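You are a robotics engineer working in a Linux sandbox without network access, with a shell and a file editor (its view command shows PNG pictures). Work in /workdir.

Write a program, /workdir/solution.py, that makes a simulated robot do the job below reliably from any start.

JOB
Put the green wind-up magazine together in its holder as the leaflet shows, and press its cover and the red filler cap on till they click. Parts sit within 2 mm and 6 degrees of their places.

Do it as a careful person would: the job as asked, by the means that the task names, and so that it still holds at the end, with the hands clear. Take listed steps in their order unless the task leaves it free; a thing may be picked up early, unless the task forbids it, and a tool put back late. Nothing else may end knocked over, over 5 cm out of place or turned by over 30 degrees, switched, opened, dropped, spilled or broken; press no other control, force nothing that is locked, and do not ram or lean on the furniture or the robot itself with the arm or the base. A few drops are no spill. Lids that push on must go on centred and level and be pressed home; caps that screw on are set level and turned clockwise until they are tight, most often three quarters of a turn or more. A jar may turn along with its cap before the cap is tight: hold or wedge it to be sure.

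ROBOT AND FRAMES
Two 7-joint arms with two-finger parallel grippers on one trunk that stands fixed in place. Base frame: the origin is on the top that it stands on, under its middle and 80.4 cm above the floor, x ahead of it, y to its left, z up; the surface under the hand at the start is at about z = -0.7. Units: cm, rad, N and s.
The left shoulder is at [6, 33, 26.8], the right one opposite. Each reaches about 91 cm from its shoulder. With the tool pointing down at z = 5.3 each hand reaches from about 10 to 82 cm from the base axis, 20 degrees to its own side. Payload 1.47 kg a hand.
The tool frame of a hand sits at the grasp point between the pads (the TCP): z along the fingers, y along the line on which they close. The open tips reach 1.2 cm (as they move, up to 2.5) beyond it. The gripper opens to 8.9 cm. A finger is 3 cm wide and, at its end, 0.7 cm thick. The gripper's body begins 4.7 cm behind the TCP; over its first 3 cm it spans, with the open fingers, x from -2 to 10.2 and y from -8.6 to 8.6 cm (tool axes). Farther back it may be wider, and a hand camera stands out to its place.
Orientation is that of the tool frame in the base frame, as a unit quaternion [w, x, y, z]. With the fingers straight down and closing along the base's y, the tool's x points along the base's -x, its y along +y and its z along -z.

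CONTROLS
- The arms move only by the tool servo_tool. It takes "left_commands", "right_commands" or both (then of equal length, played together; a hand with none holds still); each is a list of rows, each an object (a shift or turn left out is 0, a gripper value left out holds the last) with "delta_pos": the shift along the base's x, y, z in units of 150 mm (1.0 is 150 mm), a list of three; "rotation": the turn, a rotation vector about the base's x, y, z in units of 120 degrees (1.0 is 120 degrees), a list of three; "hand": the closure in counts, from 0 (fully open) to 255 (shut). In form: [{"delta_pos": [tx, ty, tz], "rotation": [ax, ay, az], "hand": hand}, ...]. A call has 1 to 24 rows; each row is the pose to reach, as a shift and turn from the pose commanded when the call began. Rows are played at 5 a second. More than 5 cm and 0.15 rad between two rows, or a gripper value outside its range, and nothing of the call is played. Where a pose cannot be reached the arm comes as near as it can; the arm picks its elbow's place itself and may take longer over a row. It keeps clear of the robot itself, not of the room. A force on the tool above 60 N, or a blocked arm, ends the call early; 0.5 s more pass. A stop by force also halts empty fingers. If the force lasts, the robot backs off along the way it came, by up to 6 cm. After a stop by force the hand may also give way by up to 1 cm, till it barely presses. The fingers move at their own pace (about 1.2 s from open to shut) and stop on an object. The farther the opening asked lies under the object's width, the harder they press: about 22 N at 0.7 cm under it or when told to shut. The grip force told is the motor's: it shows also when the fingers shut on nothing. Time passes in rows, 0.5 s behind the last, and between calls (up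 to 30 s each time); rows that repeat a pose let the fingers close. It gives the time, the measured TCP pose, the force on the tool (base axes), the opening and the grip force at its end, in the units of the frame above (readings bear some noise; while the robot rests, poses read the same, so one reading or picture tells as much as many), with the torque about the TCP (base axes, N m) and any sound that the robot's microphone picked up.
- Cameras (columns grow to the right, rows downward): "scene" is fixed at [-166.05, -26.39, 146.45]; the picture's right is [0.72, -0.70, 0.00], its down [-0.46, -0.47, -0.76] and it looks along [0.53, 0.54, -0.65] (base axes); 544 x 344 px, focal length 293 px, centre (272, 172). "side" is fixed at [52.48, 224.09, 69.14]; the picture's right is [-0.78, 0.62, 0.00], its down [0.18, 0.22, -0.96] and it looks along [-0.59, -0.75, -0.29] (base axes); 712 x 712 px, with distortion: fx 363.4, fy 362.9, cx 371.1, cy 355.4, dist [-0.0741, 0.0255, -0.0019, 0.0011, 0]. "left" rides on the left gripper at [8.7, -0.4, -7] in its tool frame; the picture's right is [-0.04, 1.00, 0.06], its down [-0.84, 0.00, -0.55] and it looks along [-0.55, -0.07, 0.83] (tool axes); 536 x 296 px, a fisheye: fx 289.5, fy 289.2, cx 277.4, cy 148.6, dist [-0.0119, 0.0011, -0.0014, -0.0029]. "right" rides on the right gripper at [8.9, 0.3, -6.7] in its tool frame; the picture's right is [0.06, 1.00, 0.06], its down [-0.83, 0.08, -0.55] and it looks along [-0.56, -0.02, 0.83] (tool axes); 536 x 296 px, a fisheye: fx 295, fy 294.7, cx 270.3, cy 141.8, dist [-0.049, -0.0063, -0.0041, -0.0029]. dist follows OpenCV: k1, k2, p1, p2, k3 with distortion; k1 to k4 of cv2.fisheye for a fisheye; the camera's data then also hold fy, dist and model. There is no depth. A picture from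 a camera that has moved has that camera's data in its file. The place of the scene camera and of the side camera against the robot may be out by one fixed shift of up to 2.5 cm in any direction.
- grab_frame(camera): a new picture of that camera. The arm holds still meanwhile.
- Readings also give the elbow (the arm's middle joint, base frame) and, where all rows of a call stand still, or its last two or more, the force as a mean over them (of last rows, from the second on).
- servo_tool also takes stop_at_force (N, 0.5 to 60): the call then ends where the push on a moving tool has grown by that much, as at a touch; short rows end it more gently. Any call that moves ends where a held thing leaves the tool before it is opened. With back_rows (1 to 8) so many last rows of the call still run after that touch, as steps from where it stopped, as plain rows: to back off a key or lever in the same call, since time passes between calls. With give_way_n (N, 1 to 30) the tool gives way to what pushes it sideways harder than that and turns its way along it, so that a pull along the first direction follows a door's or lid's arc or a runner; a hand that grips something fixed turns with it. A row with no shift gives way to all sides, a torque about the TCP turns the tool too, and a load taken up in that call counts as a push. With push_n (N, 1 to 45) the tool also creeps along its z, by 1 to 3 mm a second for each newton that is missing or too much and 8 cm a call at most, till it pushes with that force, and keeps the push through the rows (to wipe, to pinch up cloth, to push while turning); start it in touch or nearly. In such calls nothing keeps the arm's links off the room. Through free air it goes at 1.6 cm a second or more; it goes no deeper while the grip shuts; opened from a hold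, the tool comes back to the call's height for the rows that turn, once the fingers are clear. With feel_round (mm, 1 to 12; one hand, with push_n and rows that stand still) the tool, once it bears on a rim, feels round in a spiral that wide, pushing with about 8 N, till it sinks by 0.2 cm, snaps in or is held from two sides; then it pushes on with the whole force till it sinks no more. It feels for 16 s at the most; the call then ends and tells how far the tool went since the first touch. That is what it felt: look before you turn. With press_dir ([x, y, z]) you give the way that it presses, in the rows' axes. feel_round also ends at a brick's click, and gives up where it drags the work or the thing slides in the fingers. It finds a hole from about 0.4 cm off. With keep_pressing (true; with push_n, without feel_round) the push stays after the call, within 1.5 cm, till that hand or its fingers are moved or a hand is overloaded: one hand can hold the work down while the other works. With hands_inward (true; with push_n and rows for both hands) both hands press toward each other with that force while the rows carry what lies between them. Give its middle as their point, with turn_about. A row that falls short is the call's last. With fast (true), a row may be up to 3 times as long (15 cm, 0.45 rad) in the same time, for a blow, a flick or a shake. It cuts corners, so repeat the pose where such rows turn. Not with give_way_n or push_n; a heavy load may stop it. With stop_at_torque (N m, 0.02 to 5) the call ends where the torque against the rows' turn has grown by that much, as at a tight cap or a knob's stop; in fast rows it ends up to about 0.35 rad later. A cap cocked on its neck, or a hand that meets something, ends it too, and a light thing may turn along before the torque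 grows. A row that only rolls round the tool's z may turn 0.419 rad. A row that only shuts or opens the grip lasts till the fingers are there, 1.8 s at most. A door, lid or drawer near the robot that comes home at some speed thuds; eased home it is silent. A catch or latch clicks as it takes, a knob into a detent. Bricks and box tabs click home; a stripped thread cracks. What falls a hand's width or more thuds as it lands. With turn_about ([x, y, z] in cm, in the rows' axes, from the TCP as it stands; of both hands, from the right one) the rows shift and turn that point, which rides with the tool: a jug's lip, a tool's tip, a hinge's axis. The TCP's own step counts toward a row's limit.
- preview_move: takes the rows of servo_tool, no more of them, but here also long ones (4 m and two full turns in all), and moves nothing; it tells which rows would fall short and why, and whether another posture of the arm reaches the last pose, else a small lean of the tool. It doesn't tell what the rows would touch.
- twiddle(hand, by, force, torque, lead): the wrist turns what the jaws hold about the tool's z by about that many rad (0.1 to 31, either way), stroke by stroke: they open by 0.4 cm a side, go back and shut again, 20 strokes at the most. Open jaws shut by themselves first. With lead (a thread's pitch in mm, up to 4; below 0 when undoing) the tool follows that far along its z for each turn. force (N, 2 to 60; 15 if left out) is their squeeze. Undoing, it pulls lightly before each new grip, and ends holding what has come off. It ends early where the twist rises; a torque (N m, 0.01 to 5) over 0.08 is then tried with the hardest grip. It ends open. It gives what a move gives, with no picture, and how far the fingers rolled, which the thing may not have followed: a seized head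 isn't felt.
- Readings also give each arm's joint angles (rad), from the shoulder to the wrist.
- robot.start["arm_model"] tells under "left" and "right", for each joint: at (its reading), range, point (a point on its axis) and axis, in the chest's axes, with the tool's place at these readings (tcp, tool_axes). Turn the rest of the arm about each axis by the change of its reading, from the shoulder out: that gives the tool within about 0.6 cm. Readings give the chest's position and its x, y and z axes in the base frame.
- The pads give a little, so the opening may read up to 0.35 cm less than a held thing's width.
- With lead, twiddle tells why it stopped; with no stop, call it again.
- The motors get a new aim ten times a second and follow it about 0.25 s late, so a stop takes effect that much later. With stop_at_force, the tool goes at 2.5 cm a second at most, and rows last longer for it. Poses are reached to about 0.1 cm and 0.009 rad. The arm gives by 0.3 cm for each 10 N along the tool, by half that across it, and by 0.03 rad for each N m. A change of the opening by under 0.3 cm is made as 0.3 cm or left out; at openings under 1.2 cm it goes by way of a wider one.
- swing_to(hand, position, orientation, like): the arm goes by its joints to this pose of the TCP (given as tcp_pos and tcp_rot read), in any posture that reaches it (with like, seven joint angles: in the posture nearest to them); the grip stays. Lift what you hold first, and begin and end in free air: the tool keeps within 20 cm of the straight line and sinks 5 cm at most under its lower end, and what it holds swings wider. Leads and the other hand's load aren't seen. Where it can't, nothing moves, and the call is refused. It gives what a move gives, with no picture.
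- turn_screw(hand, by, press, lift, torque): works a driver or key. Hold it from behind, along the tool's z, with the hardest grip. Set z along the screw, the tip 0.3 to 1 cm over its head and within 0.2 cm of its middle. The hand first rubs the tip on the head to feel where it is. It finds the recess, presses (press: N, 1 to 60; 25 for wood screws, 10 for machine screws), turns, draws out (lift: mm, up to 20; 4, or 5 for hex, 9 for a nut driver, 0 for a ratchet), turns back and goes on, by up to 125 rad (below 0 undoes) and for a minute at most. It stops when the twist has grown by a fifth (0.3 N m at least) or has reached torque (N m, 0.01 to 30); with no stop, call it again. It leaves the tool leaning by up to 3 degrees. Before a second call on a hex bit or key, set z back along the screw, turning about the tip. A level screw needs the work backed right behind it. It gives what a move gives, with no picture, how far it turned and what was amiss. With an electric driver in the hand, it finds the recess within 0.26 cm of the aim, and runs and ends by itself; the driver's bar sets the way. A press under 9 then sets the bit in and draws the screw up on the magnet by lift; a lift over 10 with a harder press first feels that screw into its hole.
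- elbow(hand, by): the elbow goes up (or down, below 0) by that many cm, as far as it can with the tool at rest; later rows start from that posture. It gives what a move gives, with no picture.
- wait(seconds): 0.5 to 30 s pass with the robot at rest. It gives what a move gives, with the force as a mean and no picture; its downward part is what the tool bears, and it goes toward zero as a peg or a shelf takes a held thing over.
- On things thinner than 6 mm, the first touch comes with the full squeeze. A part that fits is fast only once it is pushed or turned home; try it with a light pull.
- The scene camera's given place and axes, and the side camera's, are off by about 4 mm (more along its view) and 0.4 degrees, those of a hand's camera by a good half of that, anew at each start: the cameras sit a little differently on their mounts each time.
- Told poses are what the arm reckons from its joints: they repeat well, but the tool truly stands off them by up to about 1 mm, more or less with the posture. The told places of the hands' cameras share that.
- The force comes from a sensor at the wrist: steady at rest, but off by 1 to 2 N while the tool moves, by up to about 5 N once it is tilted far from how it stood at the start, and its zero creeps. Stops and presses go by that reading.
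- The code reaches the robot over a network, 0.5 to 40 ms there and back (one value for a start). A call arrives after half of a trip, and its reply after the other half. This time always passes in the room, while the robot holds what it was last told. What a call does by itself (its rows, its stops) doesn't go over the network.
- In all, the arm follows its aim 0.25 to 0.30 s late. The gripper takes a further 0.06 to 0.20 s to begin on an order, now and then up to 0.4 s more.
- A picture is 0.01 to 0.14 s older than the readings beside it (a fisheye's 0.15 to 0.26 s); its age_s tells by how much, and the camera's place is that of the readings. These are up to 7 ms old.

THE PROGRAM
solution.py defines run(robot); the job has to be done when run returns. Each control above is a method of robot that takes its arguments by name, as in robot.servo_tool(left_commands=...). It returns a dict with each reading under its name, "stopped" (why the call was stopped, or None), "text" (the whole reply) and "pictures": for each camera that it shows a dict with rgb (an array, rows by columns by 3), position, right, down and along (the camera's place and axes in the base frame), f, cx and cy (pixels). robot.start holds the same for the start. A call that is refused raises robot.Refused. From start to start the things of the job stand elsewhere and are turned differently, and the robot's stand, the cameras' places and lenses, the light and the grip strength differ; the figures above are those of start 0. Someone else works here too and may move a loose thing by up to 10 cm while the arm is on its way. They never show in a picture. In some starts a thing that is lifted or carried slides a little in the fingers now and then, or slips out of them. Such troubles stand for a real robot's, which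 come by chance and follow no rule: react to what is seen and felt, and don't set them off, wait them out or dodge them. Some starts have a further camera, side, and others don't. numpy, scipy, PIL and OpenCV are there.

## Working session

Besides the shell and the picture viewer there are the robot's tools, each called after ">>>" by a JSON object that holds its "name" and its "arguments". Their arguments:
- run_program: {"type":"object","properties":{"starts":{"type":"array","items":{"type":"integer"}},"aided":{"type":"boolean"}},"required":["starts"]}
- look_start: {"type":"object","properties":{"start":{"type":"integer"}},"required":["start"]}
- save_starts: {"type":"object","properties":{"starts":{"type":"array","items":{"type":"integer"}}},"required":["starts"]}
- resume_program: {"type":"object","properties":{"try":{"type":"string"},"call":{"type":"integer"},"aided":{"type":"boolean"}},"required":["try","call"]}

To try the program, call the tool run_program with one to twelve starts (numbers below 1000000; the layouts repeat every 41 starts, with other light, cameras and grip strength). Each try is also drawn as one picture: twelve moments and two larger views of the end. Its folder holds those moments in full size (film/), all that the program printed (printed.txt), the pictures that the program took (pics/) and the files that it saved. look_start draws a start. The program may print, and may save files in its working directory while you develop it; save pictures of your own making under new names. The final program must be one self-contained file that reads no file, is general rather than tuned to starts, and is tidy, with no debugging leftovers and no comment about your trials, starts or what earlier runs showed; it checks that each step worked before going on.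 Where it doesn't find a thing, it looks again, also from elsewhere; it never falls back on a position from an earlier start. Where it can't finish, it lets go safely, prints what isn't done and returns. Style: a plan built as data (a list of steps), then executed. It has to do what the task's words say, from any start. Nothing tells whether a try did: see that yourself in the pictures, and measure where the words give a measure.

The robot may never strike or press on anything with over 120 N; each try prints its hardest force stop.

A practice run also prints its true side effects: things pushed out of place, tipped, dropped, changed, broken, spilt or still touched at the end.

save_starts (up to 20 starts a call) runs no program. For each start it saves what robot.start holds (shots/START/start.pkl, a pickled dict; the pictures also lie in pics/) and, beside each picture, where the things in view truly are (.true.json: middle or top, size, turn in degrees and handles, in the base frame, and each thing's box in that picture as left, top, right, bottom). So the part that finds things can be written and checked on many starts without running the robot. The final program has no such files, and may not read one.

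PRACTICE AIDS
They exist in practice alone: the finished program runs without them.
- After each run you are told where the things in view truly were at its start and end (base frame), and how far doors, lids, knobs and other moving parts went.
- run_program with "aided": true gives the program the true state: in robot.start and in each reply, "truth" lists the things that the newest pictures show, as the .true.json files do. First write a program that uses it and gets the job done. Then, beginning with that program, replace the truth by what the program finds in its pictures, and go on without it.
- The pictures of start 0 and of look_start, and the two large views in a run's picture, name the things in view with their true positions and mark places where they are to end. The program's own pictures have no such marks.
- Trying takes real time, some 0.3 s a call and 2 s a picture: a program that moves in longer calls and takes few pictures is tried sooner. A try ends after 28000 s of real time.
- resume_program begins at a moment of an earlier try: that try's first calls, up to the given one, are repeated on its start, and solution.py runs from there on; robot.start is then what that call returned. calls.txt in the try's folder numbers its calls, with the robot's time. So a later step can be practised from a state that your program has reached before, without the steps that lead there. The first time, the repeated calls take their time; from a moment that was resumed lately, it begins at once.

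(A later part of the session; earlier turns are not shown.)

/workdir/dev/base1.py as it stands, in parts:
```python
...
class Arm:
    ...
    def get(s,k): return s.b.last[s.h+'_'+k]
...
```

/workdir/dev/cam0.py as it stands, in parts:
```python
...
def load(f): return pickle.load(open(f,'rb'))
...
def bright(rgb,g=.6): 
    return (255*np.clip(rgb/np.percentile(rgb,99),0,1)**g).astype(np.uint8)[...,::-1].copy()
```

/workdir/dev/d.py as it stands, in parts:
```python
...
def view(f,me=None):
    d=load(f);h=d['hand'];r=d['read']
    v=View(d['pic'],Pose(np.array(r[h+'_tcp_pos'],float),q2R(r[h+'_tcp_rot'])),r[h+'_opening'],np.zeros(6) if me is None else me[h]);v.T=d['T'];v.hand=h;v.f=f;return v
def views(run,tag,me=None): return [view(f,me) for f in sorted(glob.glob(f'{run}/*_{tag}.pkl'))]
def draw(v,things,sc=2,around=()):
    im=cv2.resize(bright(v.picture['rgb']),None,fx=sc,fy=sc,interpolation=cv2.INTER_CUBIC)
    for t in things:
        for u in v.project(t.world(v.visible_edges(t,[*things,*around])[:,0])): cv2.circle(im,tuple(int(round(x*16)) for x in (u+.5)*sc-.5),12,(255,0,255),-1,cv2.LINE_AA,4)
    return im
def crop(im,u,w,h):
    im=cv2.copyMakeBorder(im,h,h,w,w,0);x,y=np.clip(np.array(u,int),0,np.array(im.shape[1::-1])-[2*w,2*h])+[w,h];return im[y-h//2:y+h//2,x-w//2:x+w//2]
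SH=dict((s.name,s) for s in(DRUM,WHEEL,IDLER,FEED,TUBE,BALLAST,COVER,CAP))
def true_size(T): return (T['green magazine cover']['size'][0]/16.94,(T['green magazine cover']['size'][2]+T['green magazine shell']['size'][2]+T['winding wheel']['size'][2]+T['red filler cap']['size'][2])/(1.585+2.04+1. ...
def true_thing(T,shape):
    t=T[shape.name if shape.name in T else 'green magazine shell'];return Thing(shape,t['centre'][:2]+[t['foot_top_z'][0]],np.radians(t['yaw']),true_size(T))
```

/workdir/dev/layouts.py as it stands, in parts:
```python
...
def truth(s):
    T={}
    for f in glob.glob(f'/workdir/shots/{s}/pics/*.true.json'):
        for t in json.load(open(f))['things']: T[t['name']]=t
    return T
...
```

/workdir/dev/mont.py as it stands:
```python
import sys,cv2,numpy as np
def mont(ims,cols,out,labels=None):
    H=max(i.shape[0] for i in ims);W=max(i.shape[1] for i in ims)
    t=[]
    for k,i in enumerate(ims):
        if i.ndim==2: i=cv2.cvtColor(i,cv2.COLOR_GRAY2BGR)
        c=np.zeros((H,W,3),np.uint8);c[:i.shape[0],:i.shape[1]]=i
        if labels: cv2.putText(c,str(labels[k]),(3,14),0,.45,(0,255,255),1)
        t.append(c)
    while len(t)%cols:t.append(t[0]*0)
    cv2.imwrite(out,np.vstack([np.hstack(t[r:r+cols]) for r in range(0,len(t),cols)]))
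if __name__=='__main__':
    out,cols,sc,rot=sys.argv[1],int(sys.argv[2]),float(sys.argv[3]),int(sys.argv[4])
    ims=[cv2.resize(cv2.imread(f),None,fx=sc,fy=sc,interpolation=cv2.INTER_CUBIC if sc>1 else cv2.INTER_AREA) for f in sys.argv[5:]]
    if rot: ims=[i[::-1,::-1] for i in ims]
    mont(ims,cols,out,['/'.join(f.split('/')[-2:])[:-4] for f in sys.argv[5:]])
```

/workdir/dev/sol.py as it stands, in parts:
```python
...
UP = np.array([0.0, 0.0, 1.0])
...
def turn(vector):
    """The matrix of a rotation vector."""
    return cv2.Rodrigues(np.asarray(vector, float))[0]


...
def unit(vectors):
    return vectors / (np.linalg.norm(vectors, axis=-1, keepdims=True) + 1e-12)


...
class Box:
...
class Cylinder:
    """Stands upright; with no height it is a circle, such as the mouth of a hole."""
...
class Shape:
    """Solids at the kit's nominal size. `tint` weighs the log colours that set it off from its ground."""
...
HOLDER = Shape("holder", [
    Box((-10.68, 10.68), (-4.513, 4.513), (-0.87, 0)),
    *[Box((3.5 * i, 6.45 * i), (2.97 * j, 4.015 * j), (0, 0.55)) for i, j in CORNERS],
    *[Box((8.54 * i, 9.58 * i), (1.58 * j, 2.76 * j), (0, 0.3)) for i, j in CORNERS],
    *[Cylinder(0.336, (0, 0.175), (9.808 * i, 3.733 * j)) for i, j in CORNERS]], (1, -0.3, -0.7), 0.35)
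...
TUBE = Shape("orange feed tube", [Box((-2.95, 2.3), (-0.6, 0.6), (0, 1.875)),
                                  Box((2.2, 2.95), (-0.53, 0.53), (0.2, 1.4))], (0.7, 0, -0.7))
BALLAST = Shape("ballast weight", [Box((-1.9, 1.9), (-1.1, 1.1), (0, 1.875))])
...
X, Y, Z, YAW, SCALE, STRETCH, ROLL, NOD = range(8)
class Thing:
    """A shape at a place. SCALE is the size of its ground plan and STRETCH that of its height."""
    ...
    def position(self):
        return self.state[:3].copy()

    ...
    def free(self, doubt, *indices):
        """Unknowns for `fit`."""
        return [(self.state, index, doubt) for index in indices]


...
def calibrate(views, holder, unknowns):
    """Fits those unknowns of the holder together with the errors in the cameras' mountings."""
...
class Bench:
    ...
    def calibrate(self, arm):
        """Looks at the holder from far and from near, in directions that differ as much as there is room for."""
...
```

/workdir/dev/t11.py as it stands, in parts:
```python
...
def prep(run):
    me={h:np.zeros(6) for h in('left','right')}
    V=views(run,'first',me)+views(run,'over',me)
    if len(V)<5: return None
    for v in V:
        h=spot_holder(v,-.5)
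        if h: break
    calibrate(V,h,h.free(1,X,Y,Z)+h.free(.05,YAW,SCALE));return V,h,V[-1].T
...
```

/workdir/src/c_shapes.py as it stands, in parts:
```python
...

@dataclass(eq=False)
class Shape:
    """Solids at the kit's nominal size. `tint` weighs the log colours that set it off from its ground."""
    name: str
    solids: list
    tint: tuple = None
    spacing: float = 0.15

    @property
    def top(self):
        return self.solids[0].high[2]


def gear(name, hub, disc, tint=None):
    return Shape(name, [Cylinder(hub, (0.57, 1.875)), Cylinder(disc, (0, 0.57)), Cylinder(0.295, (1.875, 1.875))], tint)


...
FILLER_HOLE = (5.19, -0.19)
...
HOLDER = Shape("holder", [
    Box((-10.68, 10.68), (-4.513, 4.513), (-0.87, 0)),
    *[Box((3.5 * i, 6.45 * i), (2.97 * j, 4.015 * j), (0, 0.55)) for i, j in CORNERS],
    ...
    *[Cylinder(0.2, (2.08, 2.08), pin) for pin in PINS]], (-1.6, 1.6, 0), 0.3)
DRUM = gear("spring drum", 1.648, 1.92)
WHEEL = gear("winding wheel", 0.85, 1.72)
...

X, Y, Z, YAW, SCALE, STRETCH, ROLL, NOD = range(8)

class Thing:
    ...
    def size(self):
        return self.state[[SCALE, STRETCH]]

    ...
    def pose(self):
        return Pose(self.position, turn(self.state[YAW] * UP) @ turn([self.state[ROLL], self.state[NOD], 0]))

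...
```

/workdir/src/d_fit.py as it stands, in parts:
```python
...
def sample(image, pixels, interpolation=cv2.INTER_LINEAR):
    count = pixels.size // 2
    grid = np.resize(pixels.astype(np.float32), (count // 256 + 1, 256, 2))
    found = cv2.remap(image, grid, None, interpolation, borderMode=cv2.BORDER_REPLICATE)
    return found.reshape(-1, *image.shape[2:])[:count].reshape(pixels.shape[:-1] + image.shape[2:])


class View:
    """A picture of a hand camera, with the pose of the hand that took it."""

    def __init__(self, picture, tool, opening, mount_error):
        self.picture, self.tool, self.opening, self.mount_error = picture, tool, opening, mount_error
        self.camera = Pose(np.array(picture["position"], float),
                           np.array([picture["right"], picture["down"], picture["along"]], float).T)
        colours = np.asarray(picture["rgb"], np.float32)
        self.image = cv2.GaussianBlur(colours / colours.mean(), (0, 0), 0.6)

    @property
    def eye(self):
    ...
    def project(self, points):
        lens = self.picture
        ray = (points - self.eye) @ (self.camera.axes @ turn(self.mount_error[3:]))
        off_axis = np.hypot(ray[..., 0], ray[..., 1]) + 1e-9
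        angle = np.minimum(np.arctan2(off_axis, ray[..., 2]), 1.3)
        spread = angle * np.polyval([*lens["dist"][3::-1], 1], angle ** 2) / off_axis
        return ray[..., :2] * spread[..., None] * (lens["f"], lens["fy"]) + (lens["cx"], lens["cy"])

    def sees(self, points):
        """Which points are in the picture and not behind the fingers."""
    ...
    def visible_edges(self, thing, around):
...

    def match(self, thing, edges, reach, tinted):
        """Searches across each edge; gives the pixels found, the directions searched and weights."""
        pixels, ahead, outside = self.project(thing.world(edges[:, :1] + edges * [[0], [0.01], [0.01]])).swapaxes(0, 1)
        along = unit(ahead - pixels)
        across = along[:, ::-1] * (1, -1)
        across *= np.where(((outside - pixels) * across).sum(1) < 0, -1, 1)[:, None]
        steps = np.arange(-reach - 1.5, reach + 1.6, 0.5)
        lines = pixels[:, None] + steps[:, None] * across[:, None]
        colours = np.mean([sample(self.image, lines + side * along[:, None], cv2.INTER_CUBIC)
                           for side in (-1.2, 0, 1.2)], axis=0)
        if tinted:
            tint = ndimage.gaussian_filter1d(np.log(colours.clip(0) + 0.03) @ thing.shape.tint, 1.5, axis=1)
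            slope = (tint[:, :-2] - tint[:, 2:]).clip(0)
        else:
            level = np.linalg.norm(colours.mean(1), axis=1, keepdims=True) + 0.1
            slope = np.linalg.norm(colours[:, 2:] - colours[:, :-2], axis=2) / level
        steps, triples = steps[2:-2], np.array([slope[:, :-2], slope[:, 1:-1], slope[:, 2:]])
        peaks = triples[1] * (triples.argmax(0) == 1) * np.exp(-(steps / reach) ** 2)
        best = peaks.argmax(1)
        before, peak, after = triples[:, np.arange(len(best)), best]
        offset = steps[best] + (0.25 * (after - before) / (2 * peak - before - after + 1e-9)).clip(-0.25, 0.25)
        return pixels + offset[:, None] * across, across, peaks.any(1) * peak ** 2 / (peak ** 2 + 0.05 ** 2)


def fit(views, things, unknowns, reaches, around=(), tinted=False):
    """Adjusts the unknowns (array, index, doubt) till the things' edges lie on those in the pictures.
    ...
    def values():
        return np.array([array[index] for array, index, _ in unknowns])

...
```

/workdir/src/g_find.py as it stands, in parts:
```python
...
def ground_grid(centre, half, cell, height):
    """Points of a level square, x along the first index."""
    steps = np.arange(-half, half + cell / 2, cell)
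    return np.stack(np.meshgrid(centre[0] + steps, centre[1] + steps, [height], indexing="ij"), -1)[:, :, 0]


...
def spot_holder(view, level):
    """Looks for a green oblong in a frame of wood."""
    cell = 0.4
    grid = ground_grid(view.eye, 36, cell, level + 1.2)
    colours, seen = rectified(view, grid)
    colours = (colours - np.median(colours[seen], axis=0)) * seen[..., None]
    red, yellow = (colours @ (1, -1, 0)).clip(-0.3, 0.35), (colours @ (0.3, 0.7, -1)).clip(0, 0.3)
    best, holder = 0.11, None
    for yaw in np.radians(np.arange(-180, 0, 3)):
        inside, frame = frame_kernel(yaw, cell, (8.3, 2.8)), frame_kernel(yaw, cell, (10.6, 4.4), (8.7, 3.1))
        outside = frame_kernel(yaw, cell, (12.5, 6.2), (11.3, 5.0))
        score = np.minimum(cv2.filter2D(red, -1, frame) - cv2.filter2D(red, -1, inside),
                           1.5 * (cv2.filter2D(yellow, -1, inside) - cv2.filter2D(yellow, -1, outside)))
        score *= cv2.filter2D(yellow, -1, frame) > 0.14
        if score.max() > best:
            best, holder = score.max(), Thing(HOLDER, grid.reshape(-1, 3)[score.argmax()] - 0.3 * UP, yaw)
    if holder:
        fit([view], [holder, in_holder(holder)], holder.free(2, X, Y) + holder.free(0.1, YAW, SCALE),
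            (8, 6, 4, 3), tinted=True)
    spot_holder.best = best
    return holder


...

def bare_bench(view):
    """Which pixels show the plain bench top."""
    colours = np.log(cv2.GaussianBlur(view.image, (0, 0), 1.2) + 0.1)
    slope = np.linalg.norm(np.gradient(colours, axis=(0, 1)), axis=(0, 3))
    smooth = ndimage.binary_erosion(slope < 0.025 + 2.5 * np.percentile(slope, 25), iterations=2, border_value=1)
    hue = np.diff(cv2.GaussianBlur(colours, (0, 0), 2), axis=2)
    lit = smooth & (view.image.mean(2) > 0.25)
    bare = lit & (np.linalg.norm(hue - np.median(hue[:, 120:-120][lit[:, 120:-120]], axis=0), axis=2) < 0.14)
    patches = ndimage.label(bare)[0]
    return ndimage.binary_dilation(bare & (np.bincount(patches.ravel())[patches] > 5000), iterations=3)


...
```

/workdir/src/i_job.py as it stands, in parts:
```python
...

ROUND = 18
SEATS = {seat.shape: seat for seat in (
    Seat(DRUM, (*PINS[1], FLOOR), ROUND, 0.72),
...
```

```bash
cd /workdir && cat dev/cam0.py; python - <<'P'
import sys;sys.path.insert(0,'dev')
from d import *
V=views('runs/010_start1','over')
mont([bright(v.picture['rgb']) for v in V],2,'dev/a.png')
print([ (n,t.get('centre'),t['size'],t['yaw']) for n,t in V[-1].T.items()])
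P
```

```text
import sys;sys.path.insert(0,'/workdir/dev')
from mont import *
from base1 import *
import glob
def load(f): return pickle.load(open(f,'rb'))
def proj(pic,X,corr=None):
    R=np.array([pic['right'],pic['down'],pic['along']]);c=(np.asarray(X,float)-pic['position'])@R.T
    if corr is not None: c=(c-corr[:3])@Rot.from_rotvec(corr[3:]).as_matrix()
    r=np.hypot(c[...,0],c[...,1])+1e-9;t=np.arctan2(r,c[...,2]);k=pic['dist'];t2=t*t
    d=t*(1+t2*(k[0]+t2*(k[1]+t2*(k[2]+t2*k[3]))))/r
    return np.stack([pic['cx']+pic['f']*c[...,0]*d,pic['cy']+pic['fy']*c[...,1]*d],-1)
def bright(rgb,g=.6): 
    return (255*np.clip(rgb/np.percentile(rgb,99),0,1)**g).astype(np.uint8)[...,::-1].copy()
[('winding wheel', [40.5, 28.9, 0.5], [3.3, 3.3, 1.8], -22.0), ('spring drum', [19.0, 33.0, 0.5], [3.7, 3.7, 1.8], -9.0), ('idler gear', [27.9, -3.9, 0.5], [1.9, 1.9, 1.8], 95.0), ('feed gear', [21.4, 27.3, 0.5], [2.6, 2.6, 1.8], 16.0), ('orange feed tube', [14.5, 13.5, 0.5], [5.8, 1.2, 1.8], 98.0), ('ballast weight', [8.5, 12.4, 0.5], [3.7, 2.2, 1.8], -83.0), ('green magazine cover', [41.6, 10.3, 0.4], [16.7, 5.7, 1.5], -63.0), ('red filler cap', [15.3, -17.4, 0.4], [2.3, 2.3, 1.5], 80.0), ('magazine leaflet', [60.8, 20.3, 12.7], [41.2, 18.9, 26.1], -88.0), ('green magazine shell', [26.5, 11.8, 1.5], [16.7, 5.7, 1.9], -88.0), ('wooden roof', [12.1, 54.1, 1.8], [34.7, 14.9, 4.3], -1.0), ('pen pot', [31.7, -26.1, 4.8], [8.4, 8.4, 10.3], -22.0), ('brass thumb nut', [27.7, -36.4, 4.7], [2.4, 2.4, 1.5], -88.0), ('black crank', [28.3, -44.0, 5.3], [4.5, 2.2, 2.4], -88.0), ('grey loader cover', [28.3, -42.9, 3.5], [16.7, 5.7, 0.9], -88.0), ('blue loader body', [28.3, -43.5, 3.1], [17.9, 5.7, 5.1], -88.0)]
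```

View /workdir/dev/a.png

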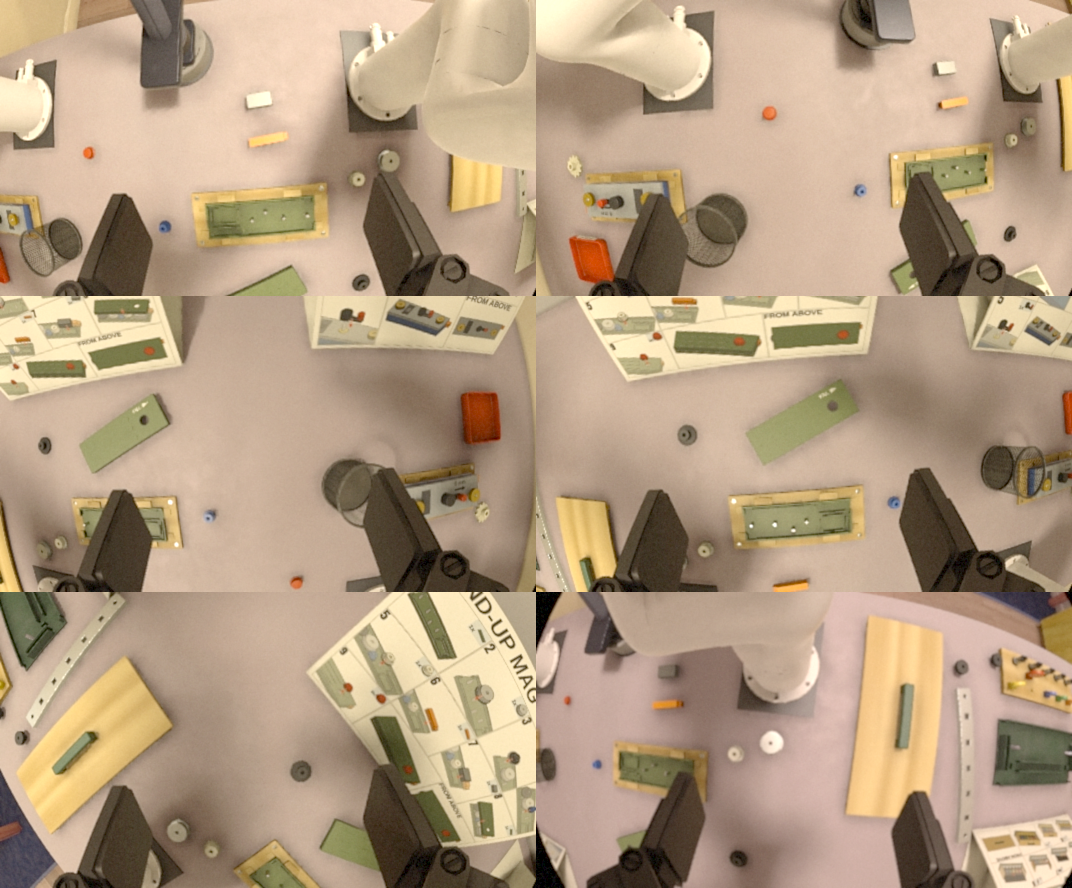

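```bash
cd /workdir && ls runs/011_start5/*.pkl | sed 's/.*\///' | tr '\n' ' '; ls runs/007_start39/*.pkl | sed 's/.*\///' | tr '\n' ' '; python - <<'P'
import sys;sys.path.insert(0,'dev')
from d import *
ims=[];L=[]
for f in sorted(glob.glob('runs/007_start39/*.pkl')+glob.glob('runs/011_start5/*.pkl')+glob.glob('runs/010*/*cal.pkl')):
    try: v=view(f)
    except Exception as e: continue
    if TUBE.name not in v.T: continue
    c=np.array(v.T[TUBE.name]['centre']);d=np.linalg.norm(c-v.eye)
    a=np.radians(v.T[TUBE.name]['yaw']);u=np.array([np.cos(a),np.sin(a),0])*3
    if v.sees(np.array([c,c+u,c-u])).all() and d<22:
        s=d/6
        ims.append((d,crop(cv2.resize(bright(v.picture['rgb'],1),None,fx=s,fy=s,interpolation=cv2.INTER_CUBIC),v.project(c)*s,340,300),f[5:]))
ims.sort(key=lambda x:x[0]);print(len(ims))
ims=ims[::max(1,len(ims)//12)][:12]
mont([i[1] for i in ims],4,'dev/a.png',[i[2] for i in ims])
P
```

```text
001_first.pkl 002_over.pkl 003_over.pkl 004_over.pkl 005_over.pkl 006_over.pkl 007_over.pkl 008_cal.pkl 009_cal.pkl 010_cal.pkl 011_cal.pkl 012_cal.pkl 013_cal.pkl 014_cal.pkl 015_drum.pkl 016_drum.pkl 017_drum.pkl 018_drum.pkl 019_drum.pkl 020_drum.pkl 021_drum.pkl 022_drum.pkl 023_drum.pkl 024_drum.pkl 025_drum.pkl 026_drum.pkl 027_drum.pkl 028_drum.pkl 029_drum.pkl 030_wheel.pkl 031_wheel.pkl 032_wheel.pkl 033_wheel.pkl 034_wheel.pkl 035_wheel.pkl 036_wheel.pkl 037_wheel.pkl 038_idler.pkl 039_idler.pkl 040_idler.pkl 041_idler.pkl 042_idler.pkl 043_idler.pkl 044_idler.pkl 045_idler.pkl 046_feed.pkl 047_feed.pkl 048_feed.pkl 049_feed.pkl 050_feed.pkl 051_feed.pkl 052_feed.pkl 053_feed.pkl 054_tube.pkl 055_tube.pkl 056_tube.pkl 057_tube.pkl 058_tube.pkl 059_tube.pkl 060_tube.pkl 061_tube.pkl 062_weight.pkl 063_weight.pkl 064_weight.pkl 065_weight.pkl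 066_weight.pkl 067_weight.pkl 068_weight.pkl 069_weight.pkl 070_cover.pkl 071_cover.pkl 072_cover.pkl 073_cover.pkl 074_cover.pkl 075_cover.pkl 076_cover.pkl 077_cover.pkl 078_cap.pkl 079_cap.pkl 080_cap.pkl 081_cap.pkl 082_cap.pkl 083_cap.pkl 084_cap.pkl 085_cap.pkl cap2.pkl cap3.pkl cap4.pkl cover2.pkl cover3.pkl cover4.pkl drum2.pkl drum3.pkl drum4.pkl feed1.pkl feed2.pkl feed3.pkl feed4.pkl idler3.pkl idler4.pkl sh00.pkl sh02.pkl sh03.pkl sh04.pkl sh05.pkl sh07.pkl sh08.pkl sh09.pkl sh10.pkl sh11.pkl sh12.pkl sh13.pkl sh14.pkl sh15.pkl sh16.pkl sh17.pkl sh18.pkl sh19.pkl sh20.pkl sh21.pkl sh22.pkl sh23.pkl sh24.pkl sh25.pkl sh26.pkl sh27.pkl sh28.pkl sh29.pkl sh30.pkl sh31.pkl sh32.pkl sh33.pkl sh34.pkl sh35.pkl sh36.pkl sh37.pkl sh38.pkl sh39.pkl tube2.pkl tube3.pkl tube4.pkl weight1.pkl weight3.pkl wheel2.pkl wheel3.pkl wheel4.pkl 32
```

View /workdir/dev/a.png

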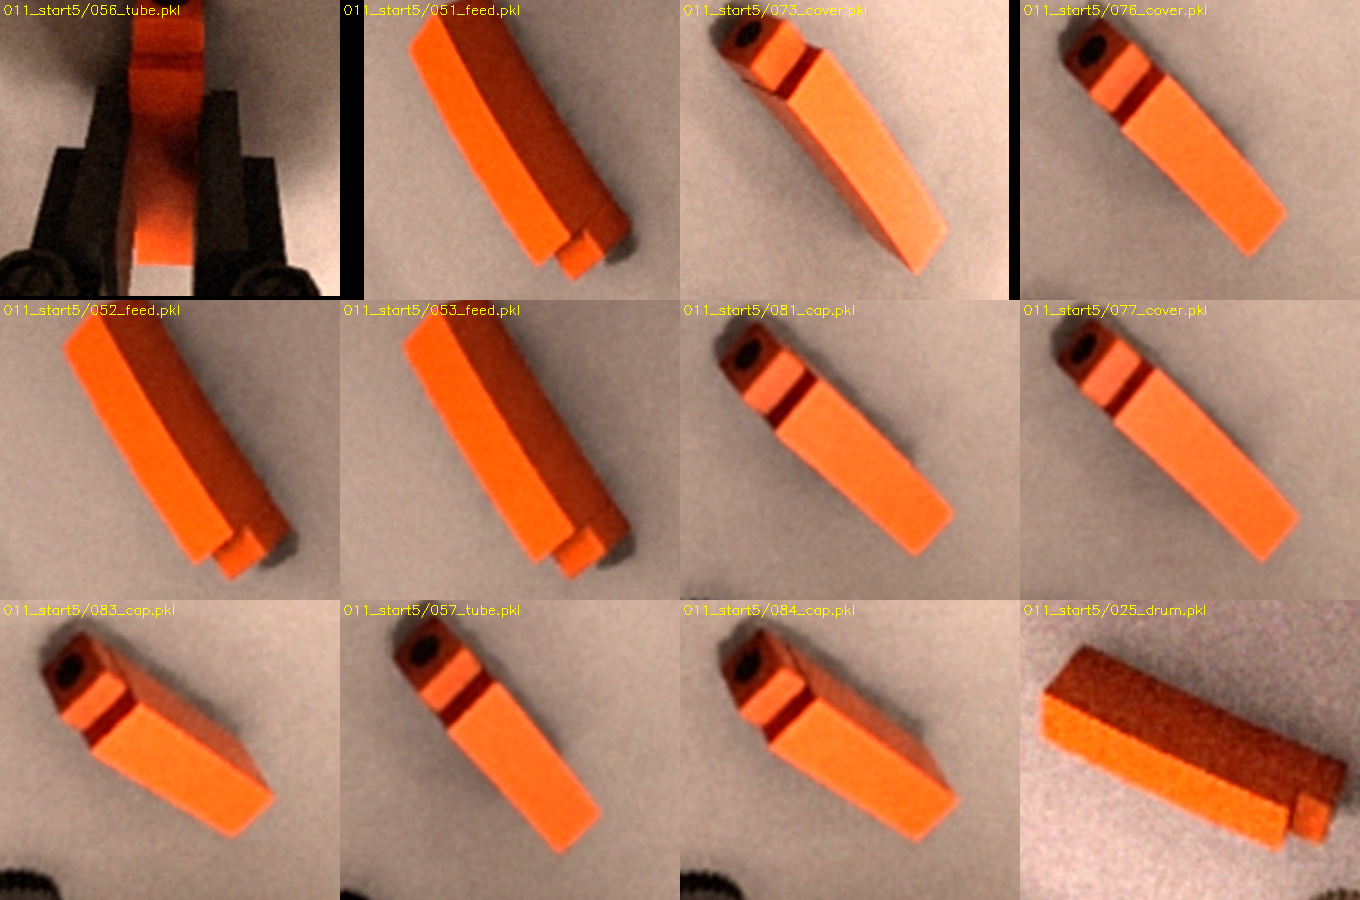

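```bash
cd /workdir && cat > dev/t12.py <<'P'
from d import *
np.set_printoptions(precision=3,suppress=True,linewidth=200)
run='runs/011_start5'
me={h:np.zeros(6) for h in('left','right')}
A=[view(f,me) for f in sorted(glob.glob(run+'/*.pkl'))]
print([(i+1,v.hand[0]) for i,v in enumerate(A) if i and v.hand!=A[i-1].hand])
T=A[13].T;h=true_thing(T,HOLDER)
C=A[7:14]+A[14:21]
print(calibrate(C,h,h.free(1,X,Y,Z)+h.free(.05,YAW,SCALE,STRETCH)),h.state,true_thing(T,HOLDER).state)
level=h.world(HOLDER.solids[0].low)[2]
class Sub(Thing):
    def __init__(s,t,solid):
        s.shape=Shape('x',[solid],t.shape.tint);s.state=t.state;s.b=np.r_[solid.low,solid.high];s.o=s.b.copy()
    def world(s,p): return Thing.world(s,(p-s.o[:3])/(s.o[3:]-s.o[:3])*(s.b[3:]-s.b[:3])+s.b[:3])
    def local(s,p): return (Thing.local(s,p)-s.b[:3])/(s.b[3:]-s.b[:3])*(s.o[3:]-s.o[:3])+s.o[:3]
ims=[]
for shape,idx in((TUBE,range(7,55)),(TUBE,range(57,85)),(BALLAST,range(7,63))):
    t=true_thing(A[idx[-1]].T,shape);t.state[SCALE]=h.state[SCALE];print(A[idx[-1]].T[shape.name],level)
    V=[A[i] for i in idx if np.linalg.norm(A[i].eye-t.position)<26 and A[i].sees(t.position[None])[0]]
    print(len(V),fit(V,[t],t.free(1,X,Y,YAW,Z),(8,5,3,2)),t.state)
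    S=[Sub(t,s) for s in shape.solids]
    U=[(s.b,i,.3) for s in S for i in range(6)]+t.free(1,YAW)
    print(fit(V,S,U,(6,5,4,3,2,2,1.5)),[s.b for s in S])
    for v in V[::max(1,len(V)//4)][:4]: ims.append(crop(draw(v,S,3),v.project(t.position+UP)*3,340,300))
mont(ims,4,'dev/a.png')
P
python dev/t12.py
```

```text
[(7, 'l'), (8, 'r'), (15, 'l'), (30, 'r')]
0.5498937368392944 [28.086  9.377  0.095 -1.635  1.036  0.98   0.     0.   ] [28.1    9.3    0.2   -1.641  1.033  1.006  0.     0.   ]
{'name': 'orange feed tube', 'centre': [17.3, 7.9, 0.2], 'size': [6.1, 1.2, 1.9], 'yaw': -34.0, 'tilt': 0, 'foot_top_z': [-0.7, 1.1]} -0.7571619918712866
33 0.5946127772331238 [17.219  7.949 -0.862 -0.589  1.036  1.006  0.     0.   ]
0.8139252662658691 [array([-2.932, -0.606,  0.147,  2.238,  0.595,  1.87 ]), array([ 2.2  , -0.542,  0.154,  2.927,  0.57 ,  1.379])]
{'name': 'orange feed tube', 'centre': [17.3, 7.8, 0.2], 'size': [6.1, 1.2, 1.9], 'yaw': -35.0, 'tilt': 0, 'foot_top_z': [-0.7, 1.1]} -0.7571619918712866
16 0.7301180958747864 [17.243  7.881 -0.744 -0.61   1.036  1.006  0.     0.   ]
0.8582758903503418 [array([-2.908, -0.608,  0.201,  2.279,  0.601,  1.874]), array([ 2.2  , -0.554,  0.066,  2.887,  0.558,  1.331])]
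{'name': 'ballast weight', 'centre': [43.7, 0.8, 0.2], 'size': [3.9, 2.3, 1.9], 'yaw': -150.0, 'tilt': 0, 'foot_top_z': [-0.7, 1.1]} -0.7571619918712866
15 0.5448065996170044 [43.731  0.833 -0.883 -2.628  1.036  1.006  0.     0.   ]
0.6967207789421082 [array([-1.893, -1.082,  0.185,  1.905,  1.078,  1.863])]
```

View /workdir/dev/a.png

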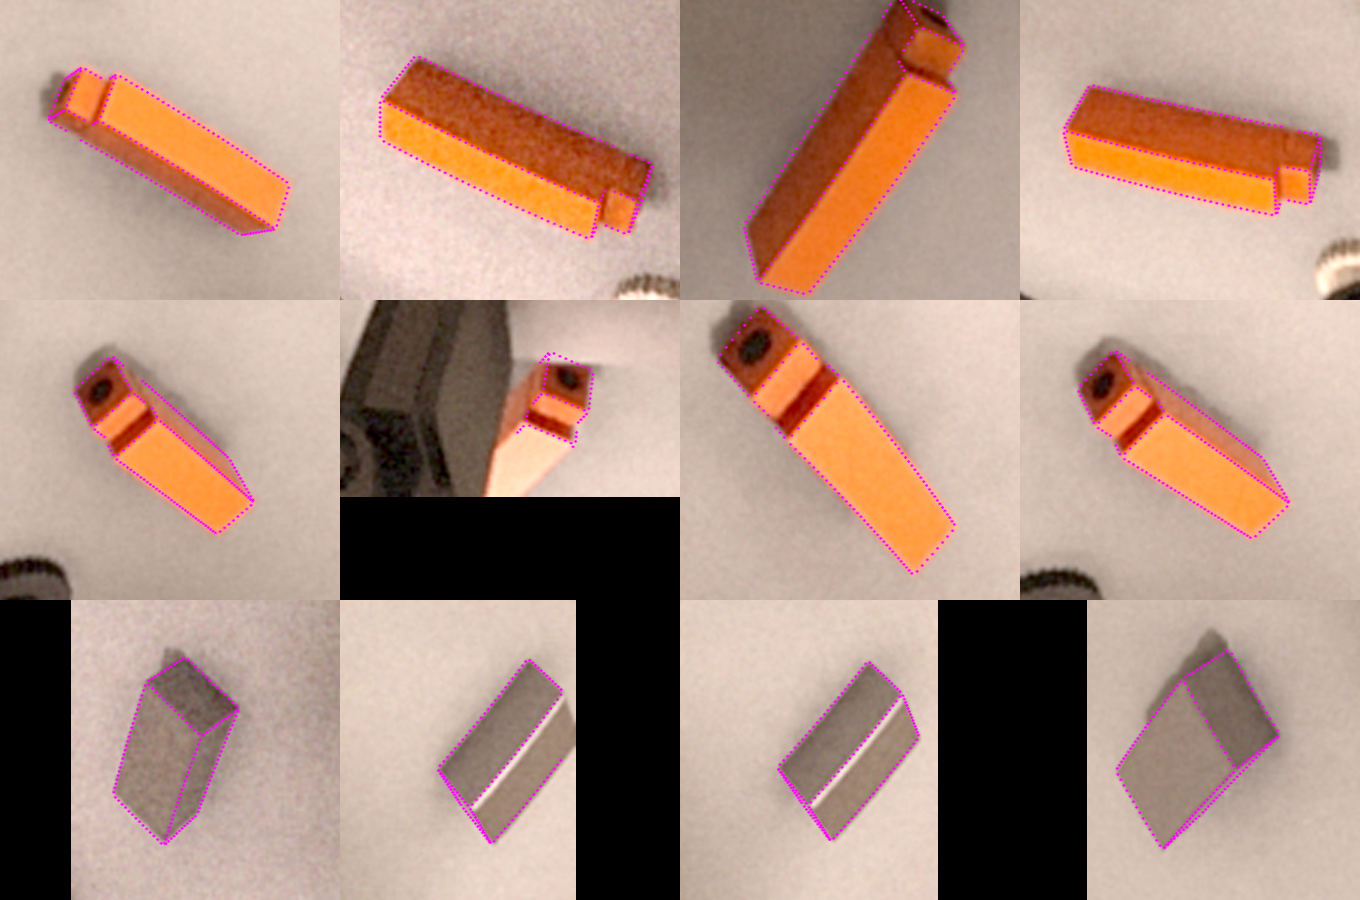

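```bash
cd /workdir && python - <<'P'
import sys;sys.path.insert(0,'dev')
from d import *
from layouts import truth
R=[]
for s in sorted(int(x) for x in os.listdir('shots')):
    T=truth(s)
    try: k=true_size(T)
    except KeyError: continue
    g=lambda n:T[n]['size'] if n in T else [np.nan]*3
    lev=np.mean([T[n]['foot_top_z'][0] for n in SH if n in T]);sh=T['green magazine shell']
    R.append([(sh['foot_top_z'][0]-lev)/k[1],(sh['foot_top_z'][1]-lev)/k[1],sh['size'][2]/k[1]]+[g(n)[2]/k[1] for n in SH]+[g(n)[i]/k[0] for n in SH for i in (0,1)])
    if s in(39,5): print(s,k)
print(list(SH));print(np.nanmean(R,0).round(3),len(R))
P
grep -E "RESULT|touch|short by|pressed" runs/011_start5/log.txt | cut -c1-110; python - <<'P'
import pickle
T=pickle.load(open('/workdir/runs/011_start5/085_cap.pkl','rb'))['T']
for n,t in T.items():
    if t['size'][2]<3: print(n,t['foot_top_z'],t['centre'])
P
```

```text
5 (1.0330578512396693, 1.0056657223796033)
39 (1.0566706021251475, 1.0056657223796033)
['spring drum', 'winding wheel', 'idler gear', 'feed gear', 'orange feed tube', 'ballast weight', 'green magazine cover', 'red filler cap']
[ 0.929  2.944  2.013  1.858  1.858  1.858  1.858  1.858  1.857  1.598  1.591  3.762  3.762  3.362  3.362  1.962  1.962  2.668  2.668  5.884  1.205  3.791  2.191 16.94   5.783  2.295  2.295] 40
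short by [ 0.032 -0.049  0.084]
RESULT spring drum [0.035 0.007 0.051] -14.0 0
touch [-0.025 -0.016  0.092]
RESULT spring drum [0.035 0.007 0.051] -14.0 0
short by [-0.182  0.092  1.033]
RESULT winding wheel [ 3.057 -8.556 -0.977] -13.0 0
touch [-0.005  0.002  0.024]
RESULT winding wheel [ 3.057 -8.556 -0.977] -13.0 0
short by [-0.008  0.034  0.22 ]
RESULT idler gear [0.138 0.048 0.237] -134.0 0
touch [ 0.051 -0.036  0.193]
RESULT idler gear [0.138 0.048 0.237] -134.0 0
short by [0.022 0.023 0.737]
RESULT feed gear [ 6.632 -8.948 -0.945] 175.0 0
touch [0.015 0.008 0.065]
RESULT feed gear [ 6.632 -8.948 -0.945] 175.0 0
short by [ 0.043  0.038 -0.24 ]
RESULT orange feed tube [ -3.692 -12.044  -0.971] -35.0 0
touch [ 0.019 -0.008 -0.241]
RESULT orange feed tube [ -3.692 -12.044  -0.971] -35.0 0
short by [0.036 0.033 0.312]
RESULT ballast weight [ 0.075 -0.001  0.244] -94.0 0
touch [ 0.015 -0.038  0.181]
RESULT ballast weight [ 0.075 -0.001  0.244] -94.0 0
short by [0.045 0.083 0.386]
RESULT green magazine cover [0.189 0.077 0.244] -94.0 0
touch [ 0.028 -0.06   0.277]
pressed [0.098 0.02  0.077] 0
touch [ 0.028 -0.01   0.127]
RESULT green magazine cover [0.093 0.071 0.143] -94.0 0
short by [ 0.023 -0.002  0.354]
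RESULT red filler cap [-0.02   0.034  0.328] -134.0 0
touch [-0.043  0.028  0.355]
pressed [0.017 0.068 0.165] 0
touch [-0.003 -0.002  0.215]
RESULT red filler cap [0.077 0.04  0.227] -134.0 0
winding wheel [-0.7, 1.1] [19.5, 14.1, 0.2]
spring drum [0.5, 2.3] [28.4, 13.0, 1.4]
idler gear [0.5, 2.3] [27.0, 10.2, 1.4]
feed gear [-0.7, 1.1] [18.4, 1.6, 0.2]
orange feed tube [-0.7, 1.1] [17.3, 7.8, 0.2]
ballast weight [0.5, 2.3] [26.9, 3.8, 1.4]
green magazine cover [1.2, 2.8] [28.1, 9.4, 2.0]
red filler cap [2.5, 4.1] [27.6, 4.0, 3.3]
green magazine shell [0.2, 2.2] [28.1, 9.4, 1.2]
brass thumb nut [3.8, 5.3] [24.5, -39.8, 4.6]
black crank [4.0, 6.4] [24.4, -47.8, 5.2]
grey loader cover [2.9, 3.8] [24.5, -46.6, 3.3]
target rail [-0.7, 0.9] [22.9, 71.4, 0.1]
black clamp nut [-0.7, 1.8] [3.6, 69.1, 0.5]
```

```bash
cd /workdir && cat dev/t10.py; python - <<'P'
import re
s=open('src/c_shapes.py').read()
s=s.replace('''    """Solids at the kit's nominal size. `tint` weighs the log colours that set it off from its ground."""
    name: str
    solids: list
    tint: tuple = None
    spacing: float = 0.15
''','''    """Solids at the kit's nominal size; the first is the one that is gripped."""
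    name: str
    solids: list
    tint: tuple = None     # weights of the log colours that set it off from its ground
    spacing: float = 0.15  # of the points on its edges
    colour: tuple = None   # ranges of log red/green, green/blue and brightness, less those of the bench
    turns: int = ROUND     # in how many evenly spaced turns about the vertical it is the same
''')
s=s.replace('''@dataclass(eq=False)
class Shape''','''ROUND = 24


@dataclass(eq=False)
class Shape''')
s=s.replace('''def gear(name, hub, disc, tint=None):
    return Shape(name, [Cylinder(hub, (0.57, 1.875)), Cylinder(disc, (0, 0.57)), Cylinder(0.295, (1.875, 1.875))], tint)
''','''def gear(hub, disc):
    return [Cylinder(hub, (0.57, 1.875)), Cylinder(disc, (0, 0.57)), Cylinder(0.295, (1.875, 1.875))]
''')
a=s.index('DRUM = gear');b=s.index('X, Y, Z, YAW')
s=s[:a]+'''GREY = (-0.15, 0.15), (-0.25, 0.3)
DRUM = Shape("spring drum", gear(1.648, 1.92), colour=(*GREY, (-0.5, 0.8)))
WHEEL = Shape("winding wheel", gear(0.85, 1.72), colour=(*GREY, (-2.0, -0.5)))
IDLER = Shape("idler gear", gear(0.71, 1.02), (-0.7, 0, 0.7), colour=((-0.9, -0.1), (-1.2, -0.25), (-1.2, 0.3)))
FEED = Shape("feed gear", gear(1.0, 1.33), colour=(*GREY, (-0.4, 0.8)))
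TUBE = Shape("orange feed tube", [Box((-2.93, 2.26), (-0.6, 0.6), (0.15, 1.875)),
                                  Box((2.2, 2.92), (-0.555, 0.555), (0.15, 1.36))],
             (0.7, 0, -0.7), colour=((0.2, 1.1), (0.35, 2.5), (-0.9, 0.5)), turns=1)
BALLAST = Shape("ballast weight", [Box((-1.9, 1.9), (-1.085, 1.085), (0.15, 1.875))],
                colour=(*GREY, (-0.9, 0.8)), turns=2)
COVER = Shape("green magazine cover", [Box((-8.47, 8.47), (-2.88, 2.88), (0, 1.6)), Cylinder(0.824, (1.6, 1.6), FILLER_HOLE)],
              (-0.3, 1.5, -1.2), 0.25, colour=((-0.4, 0.0), (0.15, 1.0), (-1.0, 0.1)), turns=1)
CAP = Shape("red filler cap", [Cylinder(0.905, (0.6, 1.6)), Cylinder(1.134, (0.36, 0.6))],
            (0.7, -0.7, 0), colour=((0.45, 2.0), (-0.3, 0.9), (-1.3, 0.2)))

'''+s[b:]
s=s.replace('(-0.87, 0)','(-0.89, 0)')
open('src/c_shapes.py','w').write(s)

s=open('src/d_fit.py').read()
s=s.replace('''class View:''','''def edge_field(image):
    """The direction across the edge at each pixel, as a doubled angle; about 1 long where the edge is clear."""
    slopes = cv2.Scharr(image, -1, 1, 0) + 1j * cv2.Scharr(image, -1, 0, 1)
    energy = (np.abs(slopes) ** 2).sum(2)
    field = (slopes ** 2).sum(2) / (energy + 8 * np.median(energy) + 0.1)
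    return np.dstack([field.real, field.imag]).astype(np.float32)


def across_field(along):
    """What `edge_field` reads on edges that run in these directions."""
    x, y = unit(along).T
    return np.c_[y * y - x * x, -2 * x * y]


class View:''')
s=s.replace('''(0, 0), 0.6)
''','''(0, 0), 0.6)
        self.field = edge_field(self.image)
''')
s=s.replace('''    def match(self''','''    def support(self, thing, around):
        """For each visible point on the thing's edges: 1 if an edge runs that way there, 0 on average if not."""
        edges = self.visible_edges(thing, around)
        if not len(edges):
            return np.zeros(0)
        pixels, ahead = (self.project(thing.world(edges[:, 0] + step * edges[:, 1])) for step in (0, 0.01))
        return (sample(self.field, pixels) * across_field(ahead - pixels)).sum(1)

    def match(self''')
open('src/d_fit.py','w').write(s)

s=open('src/g_find.py').read()
s=s.replace("    spot_holder.best = best\n","")
s=s.replace('''def bare_bench(view):''','''OPPONENTS = np.array([[1, -1, 0], [0, 1, -1], [1 / 3, 1 / 3, 1 / 3]], np.float32).T


def bench_colour(view):
    return np.median(np.log(view.image[::4, 120:-120:4] + 0.03) @ OPPONENTS, axis=(0, 1))


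def colour_miss(shape, colours):
    low, high = np.array(shape.colour).T
    return np.abs(colours - colours.clip(low, high)) @ (2, 1.5, 1)


def spot_part(view, like, centre, half):
    """The few places round the centre where the view shows the outlines and the colour of a part that lies as `like` does."""
    shape, cell = like.shape, like.shape.spacing
    solids = [solid for solid in shape.solids[:2] if solid is shape.solids[0] or isinstance(solid, Cylinder)]
    grids = [ground_grid(centre, half, cell, like.world(solid.high)[2]) for solid in solids]
    images = [sample(view.image, view.project(grid)) for grid in grids]
    seen = view.sees(grids[0].reshape(-1, 3)).reshape(grids[0].shape[:2])
    fields = [cv2.GaussianBlur(edge_field(image, seen), (0, 0), 0.7) * seen[..., None] for image in images]
    colours = cv2.GaussianBlur(np.log(images[0] + 0.03) @ OPPONENTS, (0, 0), 0.6 * solids[0].high[1] / cell)
    outlines = [solid.edges(500 * UP, 0.5 * cell) for solid in solids]
    yaws = np.arange(0, 2 * np.pi / shape.turns, 1 if shape.turns == ROUND else 1.5 * cell / solids[0].high[0])
    scores = np.zeros((len(yaws), *seen.shape), np.float32)
    for (index, yaw), (outline, field) in product(enumerate(yaws), zip(outlines, fields)):
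        points, along = (outline[:, :2] @ turn(-yaw * UP))[..., :2].swapaxes(0, 1)
        cells = np.round(points * like.state[SCALE] / cell).astype(int)
        kernel = np.zeros((2 * np.abs(cells).max() + 1,) * 2 + (2,), np.float32)
        np.add.at(kernel, tuple(cells.T + np.abs(cells).max()), across_field(along[:, ::-1]))
        scores[index] += sum(cv2.filter2D(field[..., k], -1, kernel[..., k], borderType=cv2.BORDER_CONSTANT) for k in (0, 1))
    best = (scores.max(0) / sum(map(len, outlines)) - colour_miss(shape, colours - bench_colour(view))) * seen
    peaks = np.argwhere((best == ndimage.maximum_filter(best, 15)) & (best > 0.15))
    return [(best[i, j], Thing(shape, np.r_[grids[0][i, j, :2], like.state[Z]], yaws[scores[:, i, j].argmax()], like.size))
            for i, j in sorted(peaks, key=lambda peak: -best[tuple(peak)])[:4]]


def bare_bench(view):''')
open('src/g_find.py','w').write(s)
s=open('src/d_fit.py').read()
s=s.replace("def edge_field(image):","def edge_field(image, valid=...):").replace("np.median(energy)","np.median(energy[valid])")
open('src/d_fit.py','w').write(s)
s=open('src/i_job.py').read().replace("ROUND = 18\n","");open('src/i_job.py','w').write(s)
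P
dev/build.sh; cat > dev/t13.py <<'P'
from t11 import *
np.set_printoptions(precision=2,suppress=True,linewidth=200)
for run in sorted(glob.glob('runs/009*')+glob.glob('runs/01[01]*')):
    r=prep(run)
    if not r: continue
    V,h,T=r;t0=time.time();o=''
    for s in SH.values():
        like=Thing(s,[0,0,h.state[2]-.89],0,h.size);tr=true_thing(T,s)
        C=[(sc,t) for v in V for sc,t in spot_part(v,like,v.eye,34) if np.all(np.abs(h.pose.local(t.position))[:2]<(45,32))]
        g=[sc for sc,t in C if np.hypot(*(t.position-tr.position)[:2])<1.2];b=[sc for sc,t in C if np.hypot(*(t.position-tr.position)[:2])>=1.2]
        o+=' | %d %.2f %.2f'%(len(g),max(g,default=0),max(b,default=0))
    print(run[9:].ljust(8),o,'%.0fs'%(time.time()-t0),flush=True)
P
python dev/t13.py
```

```text
from d import *
print('run       bench(r-g,g-b)|wood|shell|'+'|'.join(n.split()[-2][:6] for n in SH))
for run in sorted(glob.glob('runs/009*')+glob.glob('runs/010*')):
    V=views(run,'first')+views(run,'over')
    if len(V)<4: continue
    T=V[-1].T;h=true_thing(T,HOLDER);rows={}
    pts={'wood':h.world(np.array([[x,y,0] for x in(-2,0,2) for y in(-3.8,3.8)])),'shell':h.world(np.array([[x,y,.25] for x in(-5,-2,0) for y in(1,1.6)]))}
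    for n,s in SH.items():
        t=true_thing(T,s);r=min(s.solids[0].high[1]*.7,1.2);pts[n]=t.world(np.array([[r*np.cos(a),r*np.sin(a),s.top] for a in range(6)]))
    B=[]
    for v in V:
        c,seen=rectified(v,ground_grid(v.eye,36,1,0));b=np.median(c[seen]@[[1,0,1/3],[-1,1,1/3],[0,-1,1/3]],0);B.append(b)
        for n,P in pts.items():
            if v.sees(P).all(): rows.setdefault(n,[]).append(np.median(rectified(v,P)[0]@[[1,0,1/3],[-1,1,1/3],[0,-1,1/3]],0)-b)
    print(run[14:].ljust(2),'%3d%4d'%tuple(100*np.median(B,0)[:2]),''.join('|%3d%4d%4d'%tuple(100*np.median(rows[n],0)) if n in rows else '|'+' '*11 for n in pts))
1102 solution.py
start0    | 2 0.82 0.66 | 2 0.76 0.41 | 3 0.77 0.00 | 3 0.73 0.50 | 3 0.79 0.63 | 2 0.62 0.51 | 4 0.75 0.75 | 5 0.87 0.65 32s
start27   | 4 0.82 0.85 | 4 0.82 0.43 | 3 0.69 0.23 | 3 0.79 0.55 | 5 0.78 0.66 | 4 0.75 0.63 | 3 0.74 0.68 | 6 0.83 0.60 35s
start1    | 3 0.93 0.76 | 3 0.77 0.39 | 5 0.79 0.21 | 4 0.83 0.56 | 4 0.83 0.65 | 4 0.73 0.53 | 3 0.76 0.74 | 4 0.86 0.58 34s
start2    | 3 0.84 0.78 | 4 0.81 0.41 | 4 0.84 0.00 | 4 0.79 0.60 | 4 0.81 0.73 | 3 0.84 0.62 | 4 0.74 0.76 | 4 0.91 0.67 34s
start29   | 5 0.73 0.82 | 4 0.70 0.48 | 4 0.73 0.23 | 3 0.75 0.52 | 5 0.78 0.64 | 3 0.81 0.55 | 4 0.75 0.73 | 4 0.80 0.54 36s
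start3    | 3 0.69 0.55 | 5 0.62 0.31 | 3 0.63 0.00 | 2 0.65 0.41 | 3 0.73 0.59 | 2 0.44 0.49 | 4 0.47 0.63 | 5 0.70 0.44 37s
start31   | 2 0.68 0.46 | 4 0.76 0.43 | 4 0.69 0.32 | 6 0.75 0.63 | 5 0.79 0.62 | 3 0.61 0.54 | 7 0.61 0.72 | 4 0.82 0.53 41s
start4    | 4 0.61 0.72 | 5 0.83 0.48 | 5 0.81 0.16 | 3 0.73 0.59 | 3 0.80 0.67 | 5 0.75 0.54 | 6 0.76 0.72 | 4 0.87 0.60 36s
start5    | 3 0.84 0.75 | 3 0.74 0.36 | 5 0.79 0.00 | 4 0.84 0.47 | 3 0.81 0.65 | 2 0.51 0.58 | 5 0.71 0.75 | 3 0.86 0.56 32s
start6    | 3 0.63 0.77 | 4 0.65 0.35 | 4 0.68 0.00 | 3 0.73 0.45 | 4 0.74 0.60 | 0 0.00 0.54 | 3 0.69 0.72 | 3 0.51 0.43 38s
start7    | 2 0.71 0.69 | 6 0.79 0.38 | 5 0.74 0.32 | 6 0.74 0.57 | 6 0.78 0.46 | 1 0.48 0.63 | 4 0.62 0.72 | 5 0.84 0.53 43s
start8    | 5 0.77 0.72 | 5 0.78 0.44 | 5 0.77 0.24 | 5 0.73 0.54 | 2 0.80 0.67 | 3 0.67 0.54 | 4 0.75 0.77 | 3 0.87 0.61 35s
start9    | 4 0.89 0.78 | 4 0.73 0.38 | 5 0.78 0.23 | 3 0.76 0.54 | 4 0.82 0.70 | 4 0.74 0.55 | 4 0.71 0.76 | 3 0.90 0.68 35s
start5    | 3 0.81 0.44 | 4 0.73 0.40 | 4 0.77 0.00 | 4 0.88 0.52 | 4 0.81 0.65 | 2 0.44 0.55 | 3 0.67 0.75 | 3 0.85 0.59 37s
```

```bash
cd /workdir && cat > /tmp/p.py <<'P'
import sys;sys.path.insert(0,'dev')
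from t11 import *
import cProfile,pstats
V,h,T=prep('runs/010_start6')
def f():
    for s in SH.values():
        like=Thing(s,[0,0,h.state[2]-.89],0,h.size)
        spot_part(V[1],like,V[1].eye,34)
cProfile.run('f()','/tmp/o');pstats.Stats('/tmp/o').sort_stats('cumtime').print_stats(14)
mont([bright(v.picture['rgb'],1) for v in V[1:7]],2,'dev/a.png')
P
python /tmp/p.py | grep -v '^$' | cut -c1-140
```

```text
Tue Jan  5 13:16:21 2027    /tmp/o
         30036 function calls in 5.657 seconds
   Ordered by: cumulative time
   List reduced from 168 to 14 due to restriction <14>
   ncalls  tottime  percall  cumtime  percall filename:lineno(function)
        1    0.000    0.000    5.657    5.657 {built-in method builtins.exec}
        1    0.000    0.000    5.657    5.657 <string>:1(<module>)
        1    0.003    0.003    5.657    5.657 /tmp/p.py:5(f)
        8    0.149    0.019    5.653    0.707 /workdir/dev/sol.py:751(spot_part)
      393    0.041    0.000    4.179    0.011 {built-in method builtins.sum}
     1155    0.004    0.000    4.139    0.004 /workdir/dev/sol.py:768(<genexpr>)
      770    4.134    0.005    4.134    0.005 {filter2D}
        8    0.028    0.003    0.720    0.090 /workdir/dev/sol.py:315(sees)
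     1309    0.506    0.000    0.506    0.000 {method 'reduce' of 'numpy.ufunc' objects}
       24    0.167    0.007    0.505    0.021 /workdir/dev/sol.py:105(hides)
       22    0.247    0.011    0.265    0.012 /workdir/dev/sol.py:307(project)
       14    0.043    0.003    0.195    0.014 /workdir/dev/sol.py:272(edge_field)
      802    0.001    0.000    0.186    0.000 {method 'max' of 'numpy.ndarray' objects}
```

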